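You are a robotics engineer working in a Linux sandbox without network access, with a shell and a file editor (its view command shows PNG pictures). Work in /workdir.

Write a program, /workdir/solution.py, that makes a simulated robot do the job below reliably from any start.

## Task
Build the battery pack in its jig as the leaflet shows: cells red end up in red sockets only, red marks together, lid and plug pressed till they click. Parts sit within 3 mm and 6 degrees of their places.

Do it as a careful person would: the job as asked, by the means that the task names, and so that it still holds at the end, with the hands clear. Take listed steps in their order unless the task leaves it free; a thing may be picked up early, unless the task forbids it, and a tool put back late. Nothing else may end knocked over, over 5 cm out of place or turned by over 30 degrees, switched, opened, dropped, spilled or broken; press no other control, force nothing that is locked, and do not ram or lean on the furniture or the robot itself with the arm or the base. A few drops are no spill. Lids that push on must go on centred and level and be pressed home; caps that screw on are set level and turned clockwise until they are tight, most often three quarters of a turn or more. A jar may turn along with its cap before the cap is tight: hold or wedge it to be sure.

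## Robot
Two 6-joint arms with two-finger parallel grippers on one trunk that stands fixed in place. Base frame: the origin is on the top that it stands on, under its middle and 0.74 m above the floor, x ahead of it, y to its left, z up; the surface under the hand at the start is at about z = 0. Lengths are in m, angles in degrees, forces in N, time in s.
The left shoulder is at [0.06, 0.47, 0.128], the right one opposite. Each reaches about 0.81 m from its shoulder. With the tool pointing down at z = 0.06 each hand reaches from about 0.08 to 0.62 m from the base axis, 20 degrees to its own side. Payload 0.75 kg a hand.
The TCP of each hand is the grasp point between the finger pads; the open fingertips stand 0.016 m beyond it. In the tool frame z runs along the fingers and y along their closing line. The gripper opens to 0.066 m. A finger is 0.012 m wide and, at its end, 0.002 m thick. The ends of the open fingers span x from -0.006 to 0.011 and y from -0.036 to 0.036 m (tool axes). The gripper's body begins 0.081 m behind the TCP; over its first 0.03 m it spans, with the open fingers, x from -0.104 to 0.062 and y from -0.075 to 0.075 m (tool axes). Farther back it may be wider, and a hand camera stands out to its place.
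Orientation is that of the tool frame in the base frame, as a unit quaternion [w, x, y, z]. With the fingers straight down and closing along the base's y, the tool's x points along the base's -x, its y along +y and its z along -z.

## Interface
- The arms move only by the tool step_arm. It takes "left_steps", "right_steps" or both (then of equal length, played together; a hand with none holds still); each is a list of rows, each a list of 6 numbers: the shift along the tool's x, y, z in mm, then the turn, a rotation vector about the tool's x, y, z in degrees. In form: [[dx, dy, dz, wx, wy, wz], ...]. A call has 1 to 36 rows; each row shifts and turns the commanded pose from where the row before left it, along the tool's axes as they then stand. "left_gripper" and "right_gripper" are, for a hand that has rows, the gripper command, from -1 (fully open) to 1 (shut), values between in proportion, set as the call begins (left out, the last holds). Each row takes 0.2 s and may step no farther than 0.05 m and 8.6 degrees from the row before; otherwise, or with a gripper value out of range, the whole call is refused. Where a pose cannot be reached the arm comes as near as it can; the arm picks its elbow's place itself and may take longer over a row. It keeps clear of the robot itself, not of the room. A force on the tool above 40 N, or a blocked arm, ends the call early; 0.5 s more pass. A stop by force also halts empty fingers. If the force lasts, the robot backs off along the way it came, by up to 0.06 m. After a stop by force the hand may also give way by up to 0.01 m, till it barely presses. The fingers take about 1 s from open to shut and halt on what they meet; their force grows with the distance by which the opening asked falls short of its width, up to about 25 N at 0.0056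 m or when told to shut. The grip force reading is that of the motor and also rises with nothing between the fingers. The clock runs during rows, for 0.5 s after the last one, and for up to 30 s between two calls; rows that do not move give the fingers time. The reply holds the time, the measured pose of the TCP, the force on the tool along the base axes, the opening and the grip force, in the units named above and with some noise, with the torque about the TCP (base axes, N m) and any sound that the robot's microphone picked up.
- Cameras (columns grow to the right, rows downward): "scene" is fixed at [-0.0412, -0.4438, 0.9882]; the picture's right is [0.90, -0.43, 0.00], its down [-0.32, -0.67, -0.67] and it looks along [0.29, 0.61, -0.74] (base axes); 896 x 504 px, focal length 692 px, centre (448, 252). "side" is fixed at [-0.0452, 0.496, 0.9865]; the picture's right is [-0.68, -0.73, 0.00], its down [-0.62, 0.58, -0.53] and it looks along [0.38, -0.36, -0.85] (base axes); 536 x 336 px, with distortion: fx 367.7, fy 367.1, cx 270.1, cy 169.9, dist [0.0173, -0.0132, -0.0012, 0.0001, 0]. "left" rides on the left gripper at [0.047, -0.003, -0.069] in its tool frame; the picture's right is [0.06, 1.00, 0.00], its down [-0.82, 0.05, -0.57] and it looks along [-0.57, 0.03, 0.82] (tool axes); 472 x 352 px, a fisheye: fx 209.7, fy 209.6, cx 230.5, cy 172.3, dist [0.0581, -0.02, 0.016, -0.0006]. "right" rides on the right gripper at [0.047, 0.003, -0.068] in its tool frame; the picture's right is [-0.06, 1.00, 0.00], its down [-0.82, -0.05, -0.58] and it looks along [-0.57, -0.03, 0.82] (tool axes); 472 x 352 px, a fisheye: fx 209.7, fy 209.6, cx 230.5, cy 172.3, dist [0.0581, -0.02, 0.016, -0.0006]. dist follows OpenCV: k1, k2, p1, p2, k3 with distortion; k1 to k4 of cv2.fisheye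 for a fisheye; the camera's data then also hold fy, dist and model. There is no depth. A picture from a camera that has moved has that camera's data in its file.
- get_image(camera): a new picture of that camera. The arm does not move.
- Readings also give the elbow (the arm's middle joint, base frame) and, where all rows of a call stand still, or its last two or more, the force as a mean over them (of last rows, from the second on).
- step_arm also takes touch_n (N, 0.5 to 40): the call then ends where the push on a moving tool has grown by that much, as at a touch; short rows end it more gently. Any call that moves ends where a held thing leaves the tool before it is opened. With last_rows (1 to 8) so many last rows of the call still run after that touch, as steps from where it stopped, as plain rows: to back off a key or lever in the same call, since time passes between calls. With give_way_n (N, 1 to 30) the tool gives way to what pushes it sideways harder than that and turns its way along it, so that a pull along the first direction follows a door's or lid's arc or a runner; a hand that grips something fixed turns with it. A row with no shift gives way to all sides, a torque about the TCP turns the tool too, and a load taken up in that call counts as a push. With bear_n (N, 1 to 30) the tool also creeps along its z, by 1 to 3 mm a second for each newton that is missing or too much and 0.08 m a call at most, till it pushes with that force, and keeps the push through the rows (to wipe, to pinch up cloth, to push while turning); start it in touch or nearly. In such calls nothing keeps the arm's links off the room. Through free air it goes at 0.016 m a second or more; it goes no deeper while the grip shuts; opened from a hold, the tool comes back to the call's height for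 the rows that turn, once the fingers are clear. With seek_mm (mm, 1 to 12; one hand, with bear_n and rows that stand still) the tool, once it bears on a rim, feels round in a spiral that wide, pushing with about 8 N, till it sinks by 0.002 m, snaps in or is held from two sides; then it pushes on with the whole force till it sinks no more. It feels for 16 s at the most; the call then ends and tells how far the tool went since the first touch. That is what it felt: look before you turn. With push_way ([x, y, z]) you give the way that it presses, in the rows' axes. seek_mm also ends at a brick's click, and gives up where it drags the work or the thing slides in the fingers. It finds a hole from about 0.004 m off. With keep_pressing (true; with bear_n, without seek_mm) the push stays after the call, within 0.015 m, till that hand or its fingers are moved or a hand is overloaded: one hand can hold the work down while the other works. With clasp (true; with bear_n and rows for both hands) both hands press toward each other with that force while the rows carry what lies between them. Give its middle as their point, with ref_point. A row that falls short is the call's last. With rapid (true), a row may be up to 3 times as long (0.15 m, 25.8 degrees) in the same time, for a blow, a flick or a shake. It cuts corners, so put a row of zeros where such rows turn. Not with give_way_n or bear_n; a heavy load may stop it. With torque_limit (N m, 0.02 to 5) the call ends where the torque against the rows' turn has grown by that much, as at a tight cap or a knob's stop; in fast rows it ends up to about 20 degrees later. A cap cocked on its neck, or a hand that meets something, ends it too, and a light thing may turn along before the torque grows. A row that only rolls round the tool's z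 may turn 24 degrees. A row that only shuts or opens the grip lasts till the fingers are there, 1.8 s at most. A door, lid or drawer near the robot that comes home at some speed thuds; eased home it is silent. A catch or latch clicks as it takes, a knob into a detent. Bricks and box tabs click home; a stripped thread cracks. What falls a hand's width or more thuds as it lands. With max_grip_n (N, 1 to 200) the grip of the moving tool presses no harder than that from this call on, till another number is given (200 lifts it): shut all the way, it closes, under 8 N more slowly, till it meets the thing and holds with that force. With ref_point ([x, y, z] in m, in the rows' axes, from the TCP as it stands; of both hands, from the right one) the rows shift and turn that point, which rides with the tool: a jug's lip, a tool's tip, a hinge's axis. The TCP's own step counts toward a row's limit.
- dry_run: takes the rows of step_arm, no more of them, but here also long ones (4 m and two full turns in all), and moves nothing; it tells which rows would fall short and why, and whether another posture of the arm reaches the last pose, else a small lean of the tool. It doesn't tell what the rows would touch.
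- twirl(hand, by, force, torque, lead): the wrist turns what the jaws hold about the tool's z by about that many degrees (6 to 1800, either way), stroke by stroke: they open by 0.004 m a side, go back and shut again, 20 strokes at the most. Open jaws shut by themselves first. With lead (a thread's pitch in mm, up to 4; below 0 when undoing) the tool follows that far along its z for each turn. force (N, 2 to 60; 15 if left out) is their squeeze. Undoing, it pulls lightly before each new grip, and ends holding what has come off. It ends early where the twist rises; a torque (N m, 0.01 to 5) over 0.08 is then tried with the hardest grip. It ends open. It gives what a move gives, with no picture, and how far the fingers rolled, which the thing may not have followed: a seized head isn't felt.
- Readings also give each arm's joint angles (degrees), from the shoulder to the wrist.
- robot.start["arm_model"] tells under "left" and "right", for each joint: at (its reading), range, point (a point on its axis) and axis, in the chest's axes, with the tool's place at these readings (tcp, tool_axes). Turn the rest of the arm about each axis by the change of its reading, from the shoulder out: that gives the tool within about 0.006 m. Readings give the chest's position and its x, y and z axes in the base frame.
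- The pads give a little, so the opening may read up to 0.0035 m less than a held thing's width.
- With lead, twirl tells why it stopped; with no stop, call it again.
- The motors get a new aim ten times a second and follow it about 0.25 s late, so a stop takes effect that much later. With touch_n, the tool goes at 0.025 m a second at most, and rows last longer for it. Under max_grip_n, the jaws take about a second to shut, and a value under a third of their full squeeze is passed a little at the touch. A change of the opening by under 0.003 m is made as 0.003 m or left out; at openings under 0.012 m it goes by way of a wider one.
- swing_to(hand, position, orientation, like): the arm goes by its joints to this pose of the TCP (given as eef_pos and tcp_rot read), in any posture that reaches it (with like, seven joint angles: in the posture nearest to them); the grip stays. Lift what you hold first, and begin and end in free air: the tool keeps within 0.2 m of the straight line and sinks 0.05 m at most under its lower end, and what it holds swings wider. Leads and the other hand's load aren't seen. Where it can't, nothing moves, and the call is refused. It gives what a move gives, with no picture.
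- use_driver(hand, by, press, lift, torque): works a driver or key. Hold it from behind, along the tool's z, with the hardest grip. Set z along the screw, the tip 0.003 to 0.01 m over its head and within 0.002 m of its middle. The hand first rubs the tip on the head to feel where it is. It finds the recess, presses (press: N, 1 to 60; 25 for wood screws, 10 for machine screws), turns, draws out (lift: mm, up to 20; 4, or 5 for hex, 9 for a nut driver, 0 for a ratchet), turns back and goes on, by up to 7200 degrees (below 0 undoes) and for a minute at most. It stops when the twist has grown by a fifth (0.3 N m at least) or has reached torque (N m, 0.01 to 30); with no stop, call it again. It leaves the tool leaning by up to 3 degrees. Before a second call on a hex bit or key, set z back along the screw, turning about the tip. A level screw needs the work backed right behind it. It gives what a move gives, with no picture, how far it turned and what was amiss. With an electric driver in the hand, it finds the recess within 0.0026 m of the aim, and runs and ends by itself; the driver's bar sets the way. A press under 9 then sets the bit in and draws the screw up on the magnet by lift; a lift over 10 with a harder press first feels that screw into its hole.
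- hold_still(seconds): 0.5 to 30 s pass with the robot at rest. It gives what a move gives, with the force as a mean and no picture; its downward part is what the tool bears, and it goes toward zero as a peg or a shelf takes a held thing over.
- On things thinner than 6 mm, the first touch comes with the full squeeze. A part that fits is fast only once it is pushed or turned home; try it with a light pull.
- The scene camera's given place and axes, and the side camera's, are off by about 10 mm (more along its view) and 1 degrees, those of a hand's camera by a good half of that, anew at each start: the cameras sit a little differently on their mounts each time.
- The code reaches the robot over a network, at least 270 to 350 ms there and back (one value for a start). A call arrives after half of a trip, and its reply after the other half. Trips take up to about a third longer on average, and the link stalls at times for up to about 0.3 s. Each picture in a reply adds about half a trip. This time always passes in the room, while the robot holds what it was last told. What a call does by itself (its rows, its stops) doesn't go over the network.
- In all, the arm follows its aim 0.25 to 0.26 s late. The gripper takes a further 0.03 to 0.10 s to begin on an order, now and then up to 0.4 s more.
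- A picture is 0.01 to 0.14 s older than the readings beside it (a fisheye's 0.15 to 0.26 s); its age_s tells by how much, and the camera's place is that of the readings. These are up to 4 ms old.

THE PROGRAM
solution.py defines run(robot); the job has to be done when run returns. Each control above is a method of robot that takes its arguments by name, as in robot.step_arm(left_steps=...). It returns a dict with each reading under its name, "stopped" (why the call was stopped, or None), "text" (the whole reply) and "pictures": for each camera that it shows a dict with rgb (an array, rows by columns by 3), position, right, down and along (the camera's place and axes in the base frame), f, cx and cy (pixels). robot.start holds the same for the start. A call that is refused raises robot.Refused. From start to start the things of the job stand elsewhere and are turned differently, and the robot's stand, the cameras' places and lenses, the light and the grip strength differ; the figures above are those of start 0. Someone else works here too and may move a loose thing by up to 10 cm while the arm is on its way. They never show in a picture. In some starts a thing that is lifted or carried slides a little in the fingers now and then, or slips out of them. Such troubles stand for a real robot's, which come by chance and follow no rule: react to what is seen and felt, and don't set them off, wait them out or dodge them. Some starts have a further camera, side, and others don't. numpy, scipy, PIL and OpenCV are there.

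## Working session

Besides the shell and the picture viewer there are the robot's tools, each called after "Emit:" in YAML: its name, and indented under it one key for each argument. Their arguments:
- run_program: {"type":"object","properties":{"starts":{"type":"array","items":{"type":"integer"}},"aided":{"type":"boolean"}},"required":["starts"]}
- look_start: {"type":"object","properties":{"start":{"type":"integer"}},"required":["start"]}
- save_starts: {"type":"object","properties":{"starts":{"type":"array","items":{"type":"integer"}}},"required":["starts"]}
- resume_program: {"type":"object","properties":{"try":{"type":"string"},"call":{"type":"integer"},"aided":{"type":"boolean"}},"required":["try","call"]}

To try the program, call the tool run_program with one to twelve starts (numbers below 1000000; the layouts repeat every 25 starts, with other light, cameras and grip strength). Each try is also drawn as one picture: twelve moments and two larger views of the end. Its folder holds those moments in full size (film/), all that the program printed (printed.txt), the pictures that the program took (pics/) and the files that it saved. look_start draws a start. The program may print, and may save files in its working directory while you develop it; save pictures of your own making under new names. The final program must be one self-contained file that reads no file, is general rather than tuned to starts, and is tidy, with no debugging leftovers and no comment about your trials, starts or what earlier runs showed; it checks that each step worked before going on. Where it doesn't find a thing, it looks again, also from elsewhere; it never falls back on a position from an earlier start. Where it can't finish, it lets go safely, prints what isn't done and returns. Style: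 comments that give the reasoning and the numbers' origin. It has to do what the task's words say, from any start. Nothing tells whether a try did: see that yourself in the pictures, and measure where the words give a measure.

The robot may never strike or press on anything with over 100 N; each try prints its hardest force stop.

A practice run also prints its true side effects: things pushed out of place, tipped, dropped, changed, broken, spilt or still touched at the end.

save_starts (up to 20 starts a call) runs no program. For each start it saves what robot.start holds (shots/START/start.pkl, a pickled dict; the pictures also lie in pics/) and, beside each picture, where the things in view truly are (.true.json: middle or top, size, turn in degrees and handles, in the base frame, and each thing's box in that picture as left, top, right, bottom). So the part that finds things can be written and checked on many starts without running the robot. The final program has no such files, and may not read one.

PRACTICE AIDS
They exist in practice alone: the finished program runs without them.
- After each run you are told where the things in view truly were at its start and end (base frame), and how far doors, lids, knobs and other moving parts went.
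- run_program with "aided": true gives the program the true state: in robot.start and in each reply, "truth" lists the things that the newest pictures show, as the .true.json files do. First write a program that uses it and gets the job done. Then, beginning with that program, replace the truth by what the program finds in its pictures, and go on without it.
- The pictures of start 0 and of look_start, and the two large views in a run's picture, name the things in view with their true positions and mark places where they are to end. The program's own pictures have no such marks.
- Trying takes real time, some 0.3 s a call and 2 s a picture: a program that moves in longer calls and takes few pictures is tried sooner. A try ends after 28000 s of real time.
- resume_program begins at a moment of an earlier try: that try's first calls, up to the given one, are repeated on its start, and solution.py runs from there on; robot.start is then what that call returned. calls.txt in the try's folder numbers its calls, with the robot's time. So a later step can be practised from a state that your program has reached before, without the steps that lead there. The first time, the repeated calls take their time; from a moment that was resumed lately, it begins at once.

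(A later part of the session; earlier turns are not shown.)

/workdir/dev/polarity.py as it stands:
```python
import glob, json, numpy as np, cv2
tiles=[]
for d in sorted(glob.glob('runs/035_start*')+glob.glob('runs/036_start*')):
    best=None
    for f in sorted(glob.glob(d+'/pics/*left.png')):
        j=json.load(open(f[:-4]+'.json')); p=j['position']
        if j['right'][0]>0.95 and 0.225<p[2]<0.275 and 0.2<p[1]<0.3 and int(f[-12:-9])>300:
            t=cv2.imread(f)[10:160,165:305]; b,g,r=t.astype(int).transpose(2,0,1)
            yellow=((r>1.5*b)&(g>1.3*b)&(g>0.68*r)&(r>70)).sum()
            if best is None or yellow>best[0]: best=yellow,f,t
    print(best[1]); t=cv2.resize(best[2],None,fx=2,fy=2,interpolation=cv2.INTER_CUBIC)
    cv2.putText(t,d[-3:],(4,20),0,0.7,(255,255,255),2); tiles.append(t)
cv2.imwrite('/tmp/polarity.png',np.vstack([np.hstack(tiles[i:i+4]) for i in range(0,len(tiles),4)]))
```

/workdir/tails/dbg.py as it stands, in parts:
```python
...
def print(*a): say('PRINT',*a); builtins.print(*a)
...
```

View /tmp/polarity.png

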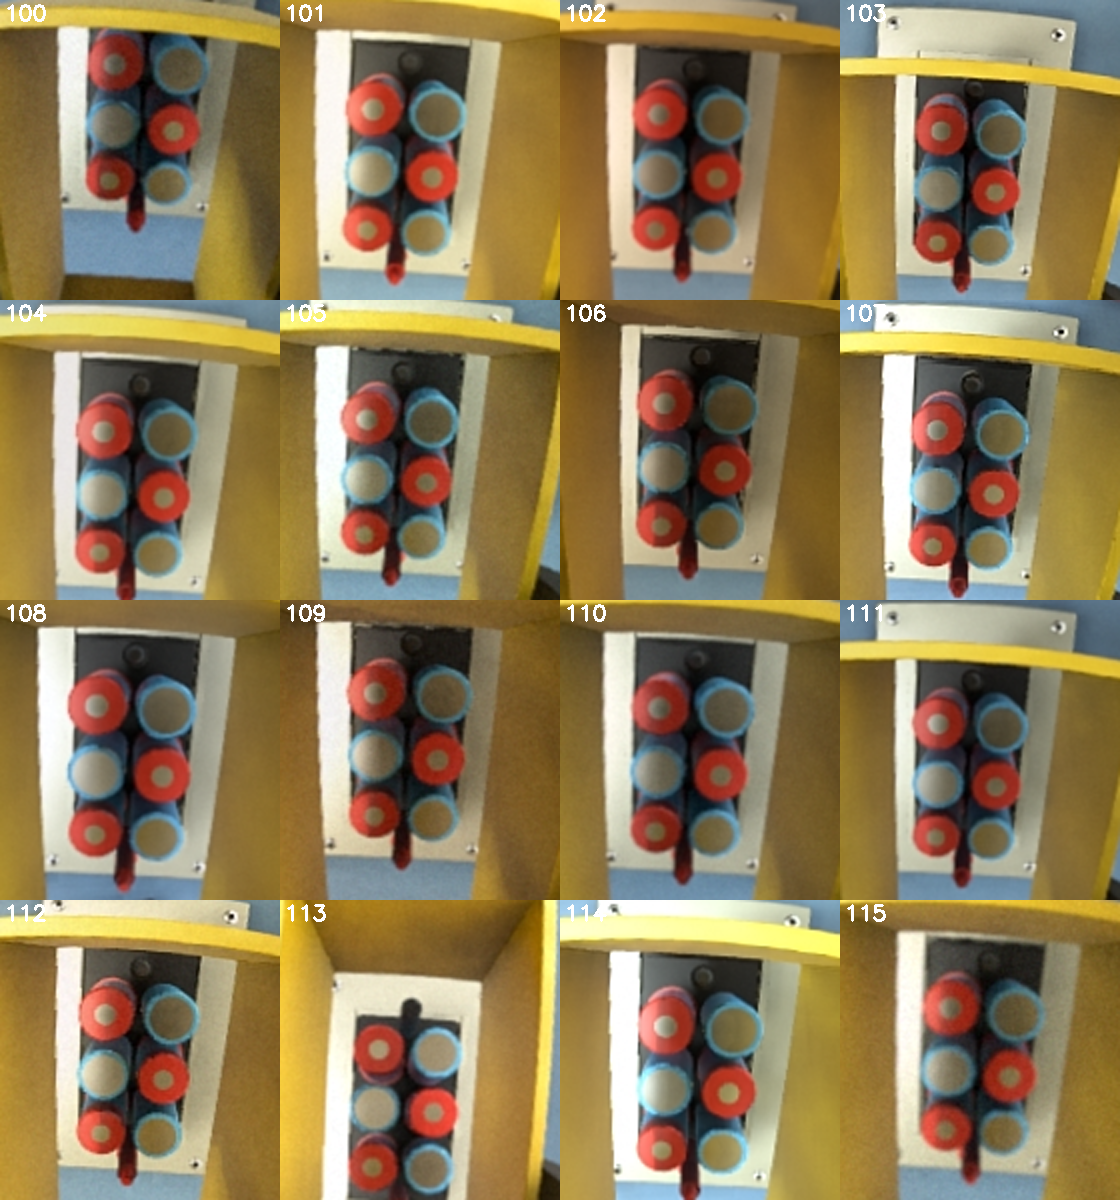

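Emit:
run_program:
  starts: [116,117,118,119,120]

```text
start 116: the program ran to its end; ended at 960 s after 562 calls; force stops 0; side effects: none; picture: runs/037_start116/film.png
truly, at the start (base frame, m): pack base middle [0.17, 0.215, 0.043], turned 124.0 degrees; pack cell middle [0.298, 0.082, 0.035], turned 0.0 degrees; pack cell middle [0.245, 0.412, 0.04], turned -93.0 degrees; pack cell middle [0.272, 0.489, 0.035], turned 127.0 degrees; pack cell middle [0.295, 0.362, 0.04], turned -93.0 degrees; pack cell middle [0.479, 0.202, 0.035], turned -151.0 degrees; pack cell middle [0.349, 0.407, 0.04], turned -93.0 degrees; pack casing middle [0.508, 0.109, 0.035], turned -130.0 degrees; contact lid middle [0.381, 0.007, 0.01], turned 105.0 degrees; safety plug middle [0.531, 0.342, 0.007], turned -28.0 degrees; motor arm middle [0.387, -0.273, 0.018], turned -89.0 degrees; motor arm middle [0.458, -0.273, 0.018], turned -86.0 degrees; motor arm middle [0.315, -0.273, 0.018], turned -93.0 degrees; cell stand middle [0.296, 0.386, 0.011], turned -93.0 degrees; leaflet middle [0.679, -0.505, 0.133], turned -90.0 degrees; motor arm middle [0.252, -0.273, 0.018], turned -88.0 degrees
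truly, at the end (base frame, m): pack base middle [0.361, 0.214, 0.051], turned -90.0 degrees; pack cell middle [0.348, 0.24, 0.051], turned -33.0 degrees; pack cell middle [0.373, 0.24, 0.051], turned -123.0 degrees; pack cell middle [0.348, 0.19, 0.051], turned 49.0 degrees; pack cell middle [0.373, 0.19, 0.051], turned -46.0 degrees; pack cell middle [0.373, 0.215, 0.051], turned -123.0 degrees; pack cell middle [0.348, 0.215, 0.051], turned -123.0 degrees; pack casing middle [0.361, 0.214, 0.051], turned -90.0 degrees; contact lid middle [0.361, 0.214, 0.097], turned -90.0 degrees; safety plug middle [0.36, 0.227, 0.113], turned 89.0 degrees; cell stand middle [0.296, 0.386, 0.011], turned -93.0 degrees; motor arm middle [0.387, -0.273, 0.018], turned -89.0 degrees; motor arm middle [0.458, -0.273, 0.018], turned -86.0 degrees; plug stand middle [0.485, 0.375, 0.007], turned -90.0 degrees; motor arm middle [0.315, -0.273, 0.018], turned -93.0 degrees; leaflet middle [0.679, -0.505, 0.133], turned -90.0 degrees
The battery pack is built.

start 117: the program ran to its end; ended at 1213 s after 717 calls; force stops 0; side effects: none; picture: runs/037_start117/film.png
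truly, at the start (base frame, m): pack base middle [0.181, 0.173, 0.043], turned -29.0 degrees; pack cell middle [0.185, 0.303, 0.035], turned -42.0 degrees; pack cell middle [0.302, 0.407, 0.04], turned -96.0 degrees; pack cell middle [0.329, 0.49, 0.035], turned -34.0 degrees; pack cell middle [0.348, 0.353, 0.04], turned -96.0 degrees; pack cell middle [0.499, 0.098, 0.035], turned -99.0 degrees; pack cell middle [0.405, 0.395, 0.04], turned -96.0 degrees; pack casing middle [0.206, 0.003, 0.035], turned -100.0 degrees; contact lid middle [0.396, 0.018, 0.01], turned 61.0 degrees; safety plug middle [0.481, 0.288, 0.007], turned -116.0 degrees; speed controller middle [0.275, -0.14, 0.005], turned -82.0 degrees; flight controller middle [0.355, -0.14, 0.005], turned -104.0 degrees; cell stand middle [0.351, 0.377, 0.011], turned -96.0 degrees; flight camera middle [0.425, -0.141, 0.013], turned -78.0 degrees; plug stand middle [0.485, 0.375, 0.007], turned -90.0 degrees; click-in battery middle [0.515, -0.17, 0.015], turned -95.0 degrees
truly, at the end (base frame, m): pack base middle [0.36, 0.215, 0.051], turned -90.0 degrees; pack cell middle [0.348, 0.24, 0.051], turned -93.0 degrees; pack cell middle [0.349, 0.215, 0.051], turned -123.0 degrees; pack cell middle [0.373, 0.215, 0.051], turned -34.0 degrees; pack cell middle [0.373, 0.19, 0.051], turned -63.0 degrees; pack cell middle [0.349, 0.19, 0.051], turned -146.0 degrees; pack cell middle [0.373, 0.24, 0.051], turned -109.0 degrees; pack casing middle [0.361, 0.215, 0.051], turned -90.0 degrees; contact lid middle [0.36, 0.215, 0.097], turned -90.0 degrees; safety plug middle [0.36, 0.227, 0.113], turned 89.0 degrees; cell stand middle [0.351, 0.377, 0.011], turned -96.0 degrees; motor arm middle [0.315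, -0.273, 0.018], turned -93.0 degrees; motor arm middle [0.252, -0.273, 0.018], turned -88.0 degrees; motor arm middle [0.387, -0.273, 0.018], turned -89.0 degrees; plug stand middle [0.485, 0.375, 0.007], turned -90.0 degrees; motor arm middle [0.458, -0.273, 0.018], turned -86.0 degrees
base: the base is not where it was
The battery pack is built.

start 118: the program ran to its end; ended at 957 s after 578 calls; force stops 0; side effects: none; picture: runs/037_start118/film.png
truly, at the start (base frame, m): pack base middle [0.178, -0.053, 0.043], turned -129.0 degrees; pack cell middle [0.253, 0.217, 0.035], turned -142.0 degrees; pack cell middle [0.196, 0.378, 0.04], turned -76.0 degrees; pack cell middle [0.298, 0.466, 0.035], turned 5.0 degrees; pack cell middle [0.258, 0.343, 0.04], turned -76.0 degrees; pack cell middle [0.408, 0.331, 0.035], turned -21.0 degrees; pack cell middle [0.297, 0.402, 0.04], turned -76.0 degrees; pack casing middle [0.5, 0.255, 0.035], turned -140.0 degrees; contact lid middle [0.438, 0.067, 0.01], turned -102.0 degrees; safety plug middle [0.55, 0.449, 0.007], turned -76.0 degrees; motor arm middle [0.387, -0.273, 0.018], turned -89.0 degrees; motor arm middle [0.458, -0.273, 0.018], turned -86.0 degrees; motor arm middle [0.315, -0.273, 0.018], turned -93.0 degrees; leaflet middle [0.679, -0.505, 0.133], turned -90.0 degrees; motor arm middle [0.252, -0.273, 0.018], turned -88.0 degrees; cell stand middle [0.252, 0.367, 0.011], turned -76.0 degrees
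truly, at the end (base frame, m): pack base middle [0.36, 0.215, 0.051], turned -90.0 degrees; pack cell middle [0.348, 0.24, 0.051], turned 168.0 degrees; pack cell middle [0.373, 0.189, 0.051], turned -9.0 degrees; pack cell middle [0.373, 0.215, 0.051], turned 11.0 degrees; pack cell middle [0.373, 0.239, 0.051], turned -91.0 degrees; pack cell middle [0.348, 0.19, 0.051], turned -85.0 degrees; pack cell middle [0.349, 0.214, 0.051], turned -101.0 degrees; pack casing middle [0.36, 0.215, 0.051], turned 90.0 degrees; contact lid middle [0.36, 0.215, 0.097], turned -90.0 degrees; safety plug middle [0.361, 0.226, 0.113], turned 91.0 degrees; motor arm middle [0.387, -0.273, 0.018], turned -89.0 degrees; cell stand middle [0.252, 0.367, 0.011], turned -76.0 degrees; motor arm middle [0.458, -0.273, 0.018], turned -86.0 degrees; motor arm middle [0.315, -0.273, 0.018], turned -93.0 degrees; plug stand middle [0.485, 0.375, 0.007], turned -90.0 degrees; leaflet middle [0.679, -0.505, 0.133], turned -90.0 degrees
lid: the lid is not where it was
The battery pack is built.

start 119: the program ran to its end; ended at 1031 s after 646 calls; force stops 0; side effects: none; picture: runs/037_start119/film.png
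truly, at the start (base frame, m): pack base middle [0.142, 0.039, 0.043], turned 100.0 degrees; pack cell middle [0.202, 0.299, 0.035], turned -177.0 degrees; pack cell middle [0.284, 0.412, 0.04], turned -80.0 degrees; pack cell middle [0.473, 0.504, 0.035], turned -121.0 degrees; pack cell middle [0.343, 0.374, 0.04], turned -80.0 degrees; pack cell middle [0.395, 0.384, 0.04], turned -80.0 degrees; pack cell middle [0.386, 0.431, 0.04], turned -80.0 degrees; pack casing middle [0.237, 0.099, 0.035], turned -98.0 degrees; contact lid middle [0.383, 0.013, 0.01], turned 77.0 degrees; safety plug middle [0.469, 0.432, 0.007], turned -109.0 degrees; motor arm middle [0.387, -0.273, 0.018], turned -89.0 degrees; motor arm middle [0.458, -0.273, 0.018], turned -86.0 degrees; motor arm middle [0.315, -0.273, 0.018], turned -93.0 degrees; cell stand middle [0.339, 0.398, 0.011], turned -80.0 degrees; leaflet middle [0.679, -0.505, 0.133], turned -90.0 degrees; motor arm middle [0.252, -0.273, 0.018], turned -88.0 degrees
truly, at the end (base frame, m): pack base middle [0.361, 0.215, 0.051], turned -90.0 degrees; pack cell middle [0.348, 0.24, 0.051], turned 150.0 degrees; pack cell middle [0.348, 0.215, 0.051], turned -109.0 degrees; pack cell middle [0.373, 0.215, 0.051], turned -124.0 degrees; pack cell middle [0.373, 0.24, 0.051], turned -108.0 degrees; pack cell middle [0.348, 0.19, 0.051], turned -124.0 degrees; pack cell middle [0.372, 0.19, 0.051], turned -33.0 degrees; pack casing middle [0.36, 0.215, 0.051], turned -90.0 degrees; contact lid middle [0.361, 0.215, 0.097], turned -90.0 degrees; safety plug middle [0.36, 0.227, 0.113], turned 90.0 degrees; cell stand middle [0.338, 0.398, 0.011], turned -80.0 degrees; motor arm middle [0.387, -0.273, 0.018], turned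 -89.0 degrees; leaflet middle [0.622, 0.183, 0.133], turned -91.0 degrees; motor arm middle [0.458, -0.273, 0.018], turned -86.0 degrees; plug stand middle [0.485, 0.375, 0.007], turned -90.0 degrees; motor arm middle [0.315, -0.273, 0.018], turned -93.0 degrees
The battery pack is built.

start 120: the program ran to its end; ended at 1024 s after 619 calls; force stops 0; side effects: none; picture: runs/037_start120/film.png
truly, at the start (base frame, m): pack base middle [0.162, 0.141, 0.043], turned -88.0 degrees; pack cell middle [0.192, 0.294, 0.035], turned 132.0 degrees; pack cell middle [0.256, 0.399, 0.04], turned -92.0 degrees; pack cell middle [0.205, 0.486, 0.035], turned 90.0 degrees; pack cell middle [0.306, 0.349, 0.04], turned -92.0 degrees; pack cell middle [0.358, 0.347, 0.04], turned -92.0 degrees; pack cell middle [0.36, 0.395, 0.04], turned -92.0 degrees; pack casing middle [0.457, 0.252, 0.035], turned 157.0 degrees; contact lid middle [0.283, 0.015, 0.01], turned -80.0 degrees; safety plug middle [0.427, 0.439, 0.007], turned 24.0 degrees; cell stand middle [0.307, 0.373, 0.011], turned -92.0 degrees; leaflet middle [0.629, -0.505, 0.133], turned -90.0 degrees; plug stand middle [0.435, 0.375, 0.007], turned -90.0 degrees; motor arm middle [0.408, -0.273, 0.018], turned -86.0 degrees; motor arm middle [0.337, -0.273, 0.018], turned -89.0 degrees; motor arm middle [0.265, -0.273, 0.018], turned -93.0 degrees
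truly, at the end (base frame, m): pack base middle [0.31, 0.215, 0.051], turned -90.0 degrees; pack cell middle [0.298, 0.239, 0.051], turned 101.0 degrees; pack cell middle [0.323, 0.239, 0.051], turned -123.0 degrees; pack cell middle [0.323, 0.214, 0.051], turned 89.0 degrees; pack cell middle [0.298, 0.214, 0.051], turned -106.0 degrees; pack cell middle [0.298, 0.189, 0.051], turned -108.0 degrees; pack cell middle [0.322, 0.189, 0.051], turned -168.0 degrees; pack casing middle [0.31, 0.214, 0.051], turned 90.0 degrees; contact lid middle [0.31, 0.215, 0.097], turned -90.0 degrees; safety plug middle [0.312, 0.227, 0.113], turned 90.0 degrees; cell stand middle [0.307, 0.373, 0.011], turned -92.0 degrees; leaflet middle [0.629, -0.505, 0.133], turned -90.0 degrees; motor arm middle [0.408, -0.273, 0.018], turned -86.0 degrees; motor arm middle [0.337, -0.273, 0.018], turned -89.0 degrees; plug stand middle [0.436, 0.378, 0.007], turned -91.0 degrees; motor arm middle [0.265, -0.273, 0.018], turned -93.0 degrees
base: the base is not where it was
casing: the held thing left the tool
The battery pack is built.
```

Emit:
run_program:
  starts: [121,122,123,124]

```text
start 121: the program ran to its end; ended at 943 s after 568 calls; force stops 0; side effects: none; picture: runs/038_start121/film.png
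truly, at the start (base frame, m): pack base middle [0.478, 0.08, 0.043], turned 162.0 degrees; pack cell middle [0.206, 0.159, 0.035], turned 147.0 degrees; pack cell middle [0.298, 0.414, 0.04], turned -90.0 degrees; pack cell middle [0.215, 0.419, 0.035], turned -104.0 degrees; pack cell middle [0.35, 0.366, 0.04], turned -90.0 degrees; pack cell middle [0.443, 0.346, 0.035], turned -35.0 degrees; pack cell middle [0.402, 0.414, 0.04], turned -90.0 degrees; pack casing middle [0.222, 0.257, 0.035], turned 128.0 degrees; contact lid middle [0.358, -0.001, 0.01], turned -83.0 degrees; safety plug middle [0.499, 0.481, 0.007], turned 101.0 degrees; motor arm middle [0.387, -0.273, 0.018], turned -89.0 degrees; motor arm middle [0.458, -0.273, 0.018], turned -86.0 degrees; cell stand middle [0.35, 0.39, 0.011], turned -90.0 degrees; motor arm middle [0.315, -0.273, 0.018], turned -93.0 degrees; leaflet middle [0.679, -0.505, 0.133], turned -90.0 degrees; motor arm middle [0.252, -0.273, 0.018], turned -88.0 degrees
truly, at the end (base frame, m): pack base middle [0.36, 0.215, 0.051], turned -90.0 degrees; pack cell middle [0.348, 0.189, 0.051], turned 136.0 degrees; pack cell middle [0.348, 0.214, 0.051], turned -122.0 degrees; pack cell middle [0.348, 0.24, 0.051], turned -169.0 degrees; pack cell middle [0.372, 0.24, 0.051], turned -124.0 degrees; pack cell middle [0.373, 0.215, 0.051], turned -17.0 degrees; pack cell middle [0.373, 0.19, 0.051], turned -167.0 degrees; pack casing middle [0.36, 0.214, 0.051], turned 90.0 degrees; contact lid middle [0.36, 0.215, 0.097], turned -90.0 degrees; safety plug middle [0.36, 0.227, 0.113], turned 90.0 degrees; cell stand middle [0.349, 0.39, 0.011], turned -90.0 degrees; motor arm middle [0.387, -0.273, 0.018], turned -89.0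 degrees; motor arm middle [0.458, -0.273, 0.018], turned -86.0 degrees; plug stand middle [0.485, 0.375, 0.007], turned -90.0 degrees; motor arm middle [0.315, -0.273, 0.018], turned -93.0 degrees; leaflet middle [0.679, -0.505, 0.133], turned -90.0 degrees
The battery pack is built.

start 122: the program ran to its end; ended at 946 s after 586 calls; force stops 0; side effects: none; picture: runs/038_start122/film.png
truly, at the start (base frame, m): pack base middle [0.2, 0.194, 0.043], turned 39.0 degrees; pack cell middle [0.204, 0.281, 0.035], turned 72.0 degrees; pack cell middle [0.209, 0.422, 0.04], turned -89.0 degrees; pack cell middle [0.429, 0.346, 0.035], turned 69.0 degrees; pack cell middle [0.261, 0.375, 0.04], turned -89.0 degrees; pack cell middle [0.477, 0.141, 0.035], turned -155.0 degrees; pack cell middle [0.313, 0.424, 0.04], turned -89.0 degrees; pack casing middle [0.488, 0.031, 0.035], turned 53.0 degrees; contact lid middle [0.237, 0.017, 0.01], turned -114.0 degrees; safety plug middle [0.46, 0.467, 0.007], turned 100.0 degrees; speed controller middle [0.275, -0.14, 0.005], turned -82.0 degrees; flight controller middle [0.355, -0.14, 0.005], turned -104.0 degrees; flight camera middle [0.425, -0.141, 0.013], turned -78.0 degrees; cell stand middle [0.261, 0.399, 0.011], turned -89.0 degrees; click-in battery middle [0.515, -0.17, 0.015], turned -95.0 degrees; motor arm middle [0.315, -0.273, 0.018], turned -93.0 degrees
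truly, at the end (base frame, m): pack base middle [0.36, 0.215, 0.051], turned -90.0 degrees; pack cell middle [0.348, 0.239, 0.051], turned 40.0 degrees; pack cell middle [0.348, 0.215, 0.051], turned -123.0 degrees; pack cell middle [0.373, 0.215, 0.051], turned 79.0 degrees; pack cell middle [0.373, 0.19, 0.051], turned -176.0 degrees; pack cell middle [0.348, 0.189, 0.051], turned 176.0 degrees; pack cell middle [0.372, 0.24, 0.051], turned -123.0 degrees; pack casing middle [0.36, 0.215, 0.051], turned 90.0 degrees; contact lid middle [0.36, 0.215, 0.097], turned -90.0 degrees; safety plug middle [0.36, 0.227, 0.113], turned 90.0 degrees; motor arm middle [0.315, -0.273, 0.018], turned -93.0 degrees; motor arm middle [0.252, -0.273, 0.018], turned -88.0 degrees; motor arm middle [0.387, -0.273, 0.018], turned -89.0 degrees; plug stand middle [0.485, 0.375, 0.007], turned -90.0 degrees; cell stand middle [0.261, 0.399, 0.011], turned -89.0 degrees; motor arm middle [0.458, -0.273, 0.018], turned -86.0 degrees
The battery pack is built.

start 123: the program ran to its end; ended at 911 s after 540 calls; force stops 0; side effects: none; picture: runs/038_start123/film.png
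truly, at the start (base frame, m): pack base middle [0.205, 0.159, 0.043], turned -62.0 degrees; pack cell middle [0.207, 0.36, 0.035], turned 152.0 degrees; pack cell middle [0.295, 0.411, 0.04], turned -90.0 degrees; pack cell middle [0.227, 0.406, 0.035], turned -116.0 degrees; pack cell middle [0.347, 0.363, 0.04], turned -90.0 degrees; pack cell middle [0.438, 0.375, 0.035], turned -95.0 degrees; pack cell middle [0.399, 0.411, 0.04], turned -90.0 degrees; pack casing middle [0.272, -0.012, 0.035], turned 114.0 degrees; contact lid middle [0.437, 0.04, 0.01], turned -110.0 degrees; safety plug middle [0.508, 0.308, 0.007], turned -145.0 degrees; speed controller middle [0.275, -0.14, 0.005], turned -82.0 degrees; cell stand middle [0.347, 0.387, 0.011], turned -90.0 degrees; flight controller middle [0.355, -0.14, 0.005], turned -104.0 degrees; flight camera middle [0.425, -0.141, 0.013], turned -78.0 degrees; plug stand middle [0.485, 0.375, 0.007], turned -90.0 degrees; click-in battery middle [0.515, -0.17, 0.015], turned -95.0 degrees
truly, at the end (base frame, m): pack base middle [0.36, 0.215, 0.051], turned -90.0 degrees; pack cell middle [0.348, 0.24, 0.051], turned 138.0 degrees; pack cell middle [0.348, 0.215, 0.051], turned -125.0 degrees; pack cell middle [0.348, 0.19, 0.051], turned -176.0 degrees; pack cell middle [0.372, 0.19, 0.051], turned -33.0 degrees; pack cell middle [0.372, 0.215, 0.051], turned -80.0 degrees; pack cell middle [0.373, 0.239, 0.051], turned -123.0 degrees; pack casing middle [0.361, 0.214, 0.051], turned 90.0 degrees; contact lid middle [0.36, 0.215, 0.097], turned -90.0 degrees; safety plug middle [0.36, 0.227, 0.113], turned 90.0 degrees; cell stand middle [0.347, 0.387, 0.011], turned -90.0 degrees; motor arm middle [0.315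, -0.273, 0.018], turned -93.0 degrees; motor arm middle [0.252, -0.273, 0.018], turned -88.0 degrees; motor arm middle [0.387, -0.273, 0.018], turned -89.0 degrees; plug stand middle [0.485, 0.375, 0.007], turned -90.0 degrees; motor arm middle [0.458, -0.273, 0.018], turned -86.0 degrees
casing: the casing is not where it was
The battery pack is built.

start 124: the program ran to its end; ended at 988 s after 609 calls; force stops 0; side effects: none; picture: runs/038_start124/film.png
truly, at the start (base frame, m): pack base middle [0.142, 0.211, 0.043], turned 10.0 degrees; pack cell middle [0.243, 0.243, 0.035], turned -171.0 degrees; pack cell middle [0.233, 0.419, 0.04], turned -82.0 degrees; pack cell middle [0.284, 0.426, 0.04], turned -82.0 degrees; pack cell middle [0.291, 0.378, 0.04], turned -82.0 degrees; pack cell middle [0.496, 0.283, 0.035], turned -45.0 degrees; pack cell middle [0.336, 0.433, 0.04], turned -82.0 degrees; pack casing middle [0.474, 0.049, 0.035], turned 63.0 degrees; contact lid middle [0.27, 0.033, 0.01], turned -104.0 degrees; safety plug middle [0.472, 0.412, 0.011], turned 119.0 degrees; motor arm middle [0.387, -0.273, 0.018], turned -89.0 degrees; motor arm middle [0.458, -0.273, 0.018], turned -86.0 degrees; motor arm middle [0.315, -0.273, 0.018], turned -93.0 degrees; leaflet middle [0.679, -0.505, 0.133], turned -90.0 degrees; motor arm middle [0.252, -0.273, 0.018], turned -88.0 degrees; cell stand middle [0.287, 0.402, 0.011], turned -82.0 degrees
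truly, at the end (base frame, m): pack base middle [0.361, 0.215, 0.051], turned -90.0 degrees; pack cell middle [0.348, 0.239, 0.051], turned 146.0 degrees; pack cell middle [0.348, 0.214, 0.051], turned -113.0 degrees; pack cell middle [0.348, 0.189, 0.051], turned -110.0 degrees; pack cell middle [0.372, 0.19, 0.051], turned 170.0 degrees; pack cell middle [0.373, 0.214, 0.051], turned -12.0 degrees; pack cell middle [0.373, 0.239, 0.051], turned -112.0 degrees; pack casing middle [0.361, 0.214, 0.051], turned 90.0 degrees; contact lid middle [0.36, 0.215, 0.097], turned -90.0 degrees; safety plug middle [0.36, 0.227, 0.113], turned 89.0 degrees; motor arm middle [0.387, -0.273, 0.018], turned -89.0 degrees; motor arm middle [0.458, -0.273, 0.018], turned -86.0 degrees; cell stand middle [0.287, 0.402, 0.011], turned -82.0 degrees; motor arm middle [0.315, -0.273, 0.018], turned -93.0 degrees; leaflet middle [0.679, -0.505, 0.133], turned -90.0 degrees; motor arm middle [0.252, -0.273, 0.018], turned -88.0 degrees
The battery pack is built.
```

```bash
cd /workdir && sed -e "s#runs/035_start\*#runs/037_start*#; s#runs/036_start\*#runs/038_start*#; s#^cv2.imwrite#while len(tiles)%5: tiles.append(0*tiles[0])\ncv2.imwrite#; s#i:i+4#i:i+5#; s#len(tiles),4#len(tiles),5#; s#fx=2,fy=2#fx=1.5,fy=1.5#" dev/polarity.py > /tmp/p2.py && python /tmp/p2.py | wc -l; md5sum solution.py runs/03[5-8]_*/solution.py | cut -c1-32 | sort | uniq -c
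```

```text
9
     26 8468e4485fb8bfb1bf844f102e191de9
```

View /tmp/polarity.png

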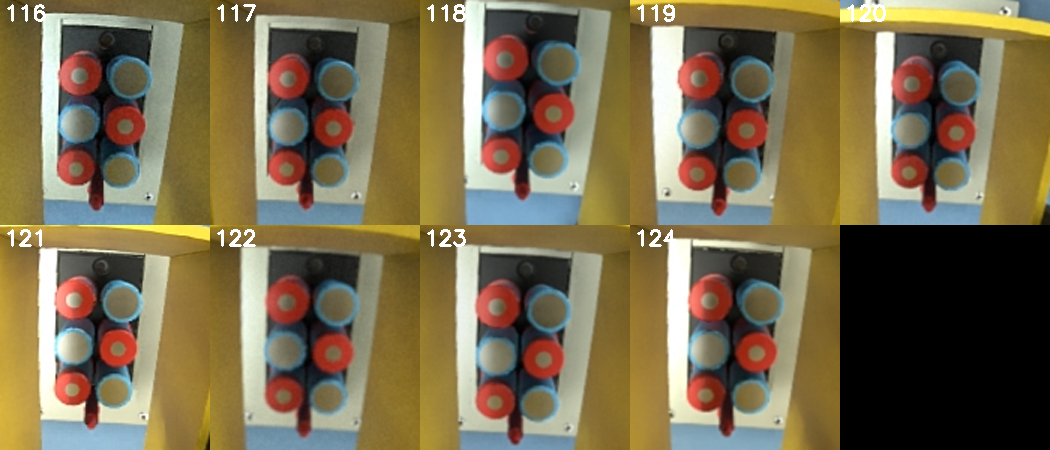

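View /workdir/runs/037_start120/film.png

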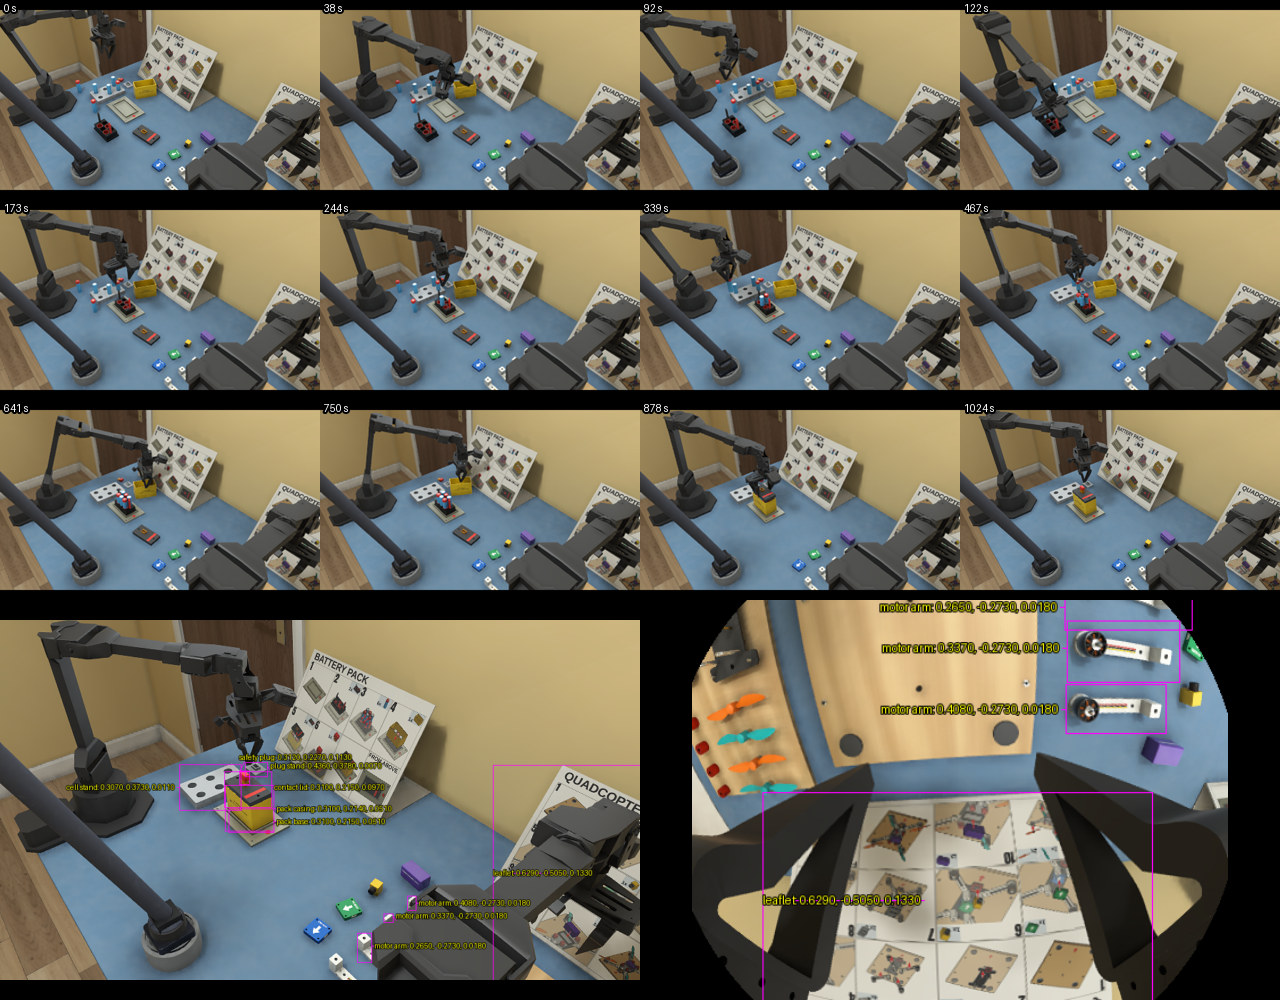

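```bash
cd /workdir && ls runs/037_start120/film; python - <<'E'
import glob,cv2,numpy as np
fs=sorted(glob.glob('runs/037_start120/film/*.png')+glob.glob('runs/037_start120/film/*.jpg'))
ims=[cv2.imread(f) for f in fs]; print([i.shape for i in ims][:2])
s=ims[0].shape[1]/320
def crop(i,x,y):
    x,y=int(x*s),int(y*s); r=int(20*s)
    return cv2.resize(ims[i][y-r:y+r,x-r:x+r],(400,400),interpolation=cv2.INTER_CUBIC)
cv2.imwrite('/tmp/lab.png',np.hstack([crop(0,145,79),crop(9,141,77),crop(11,124,92)]))
E
```

```text
00_0s.png
01_38s.png
02_92s.png
03_122s.png
04_173s.png
05_244s.png
06_339s.png
07_467s.png
08_641s.png
09_750s.png
10_878s.png
11_1024s.png
[(400, 640, 3), (400, 640, 3)]
```

View /tmp/lab.png

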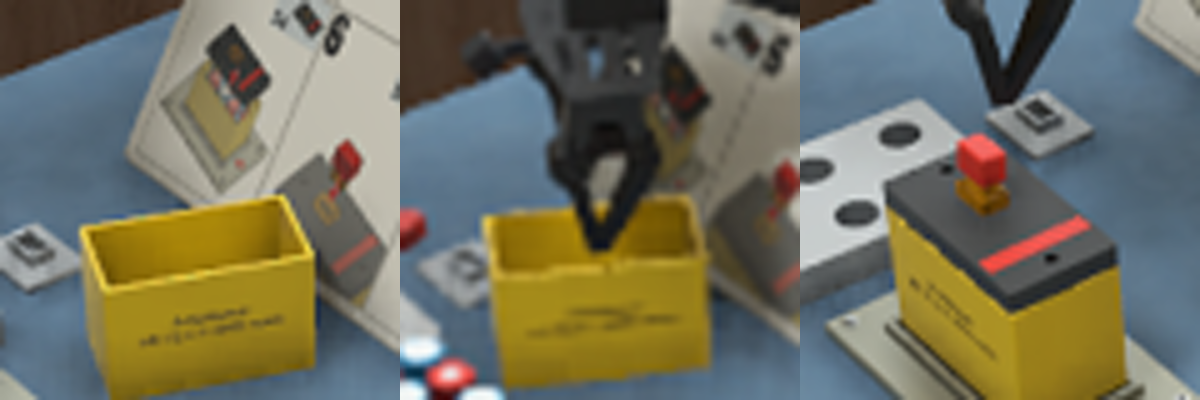

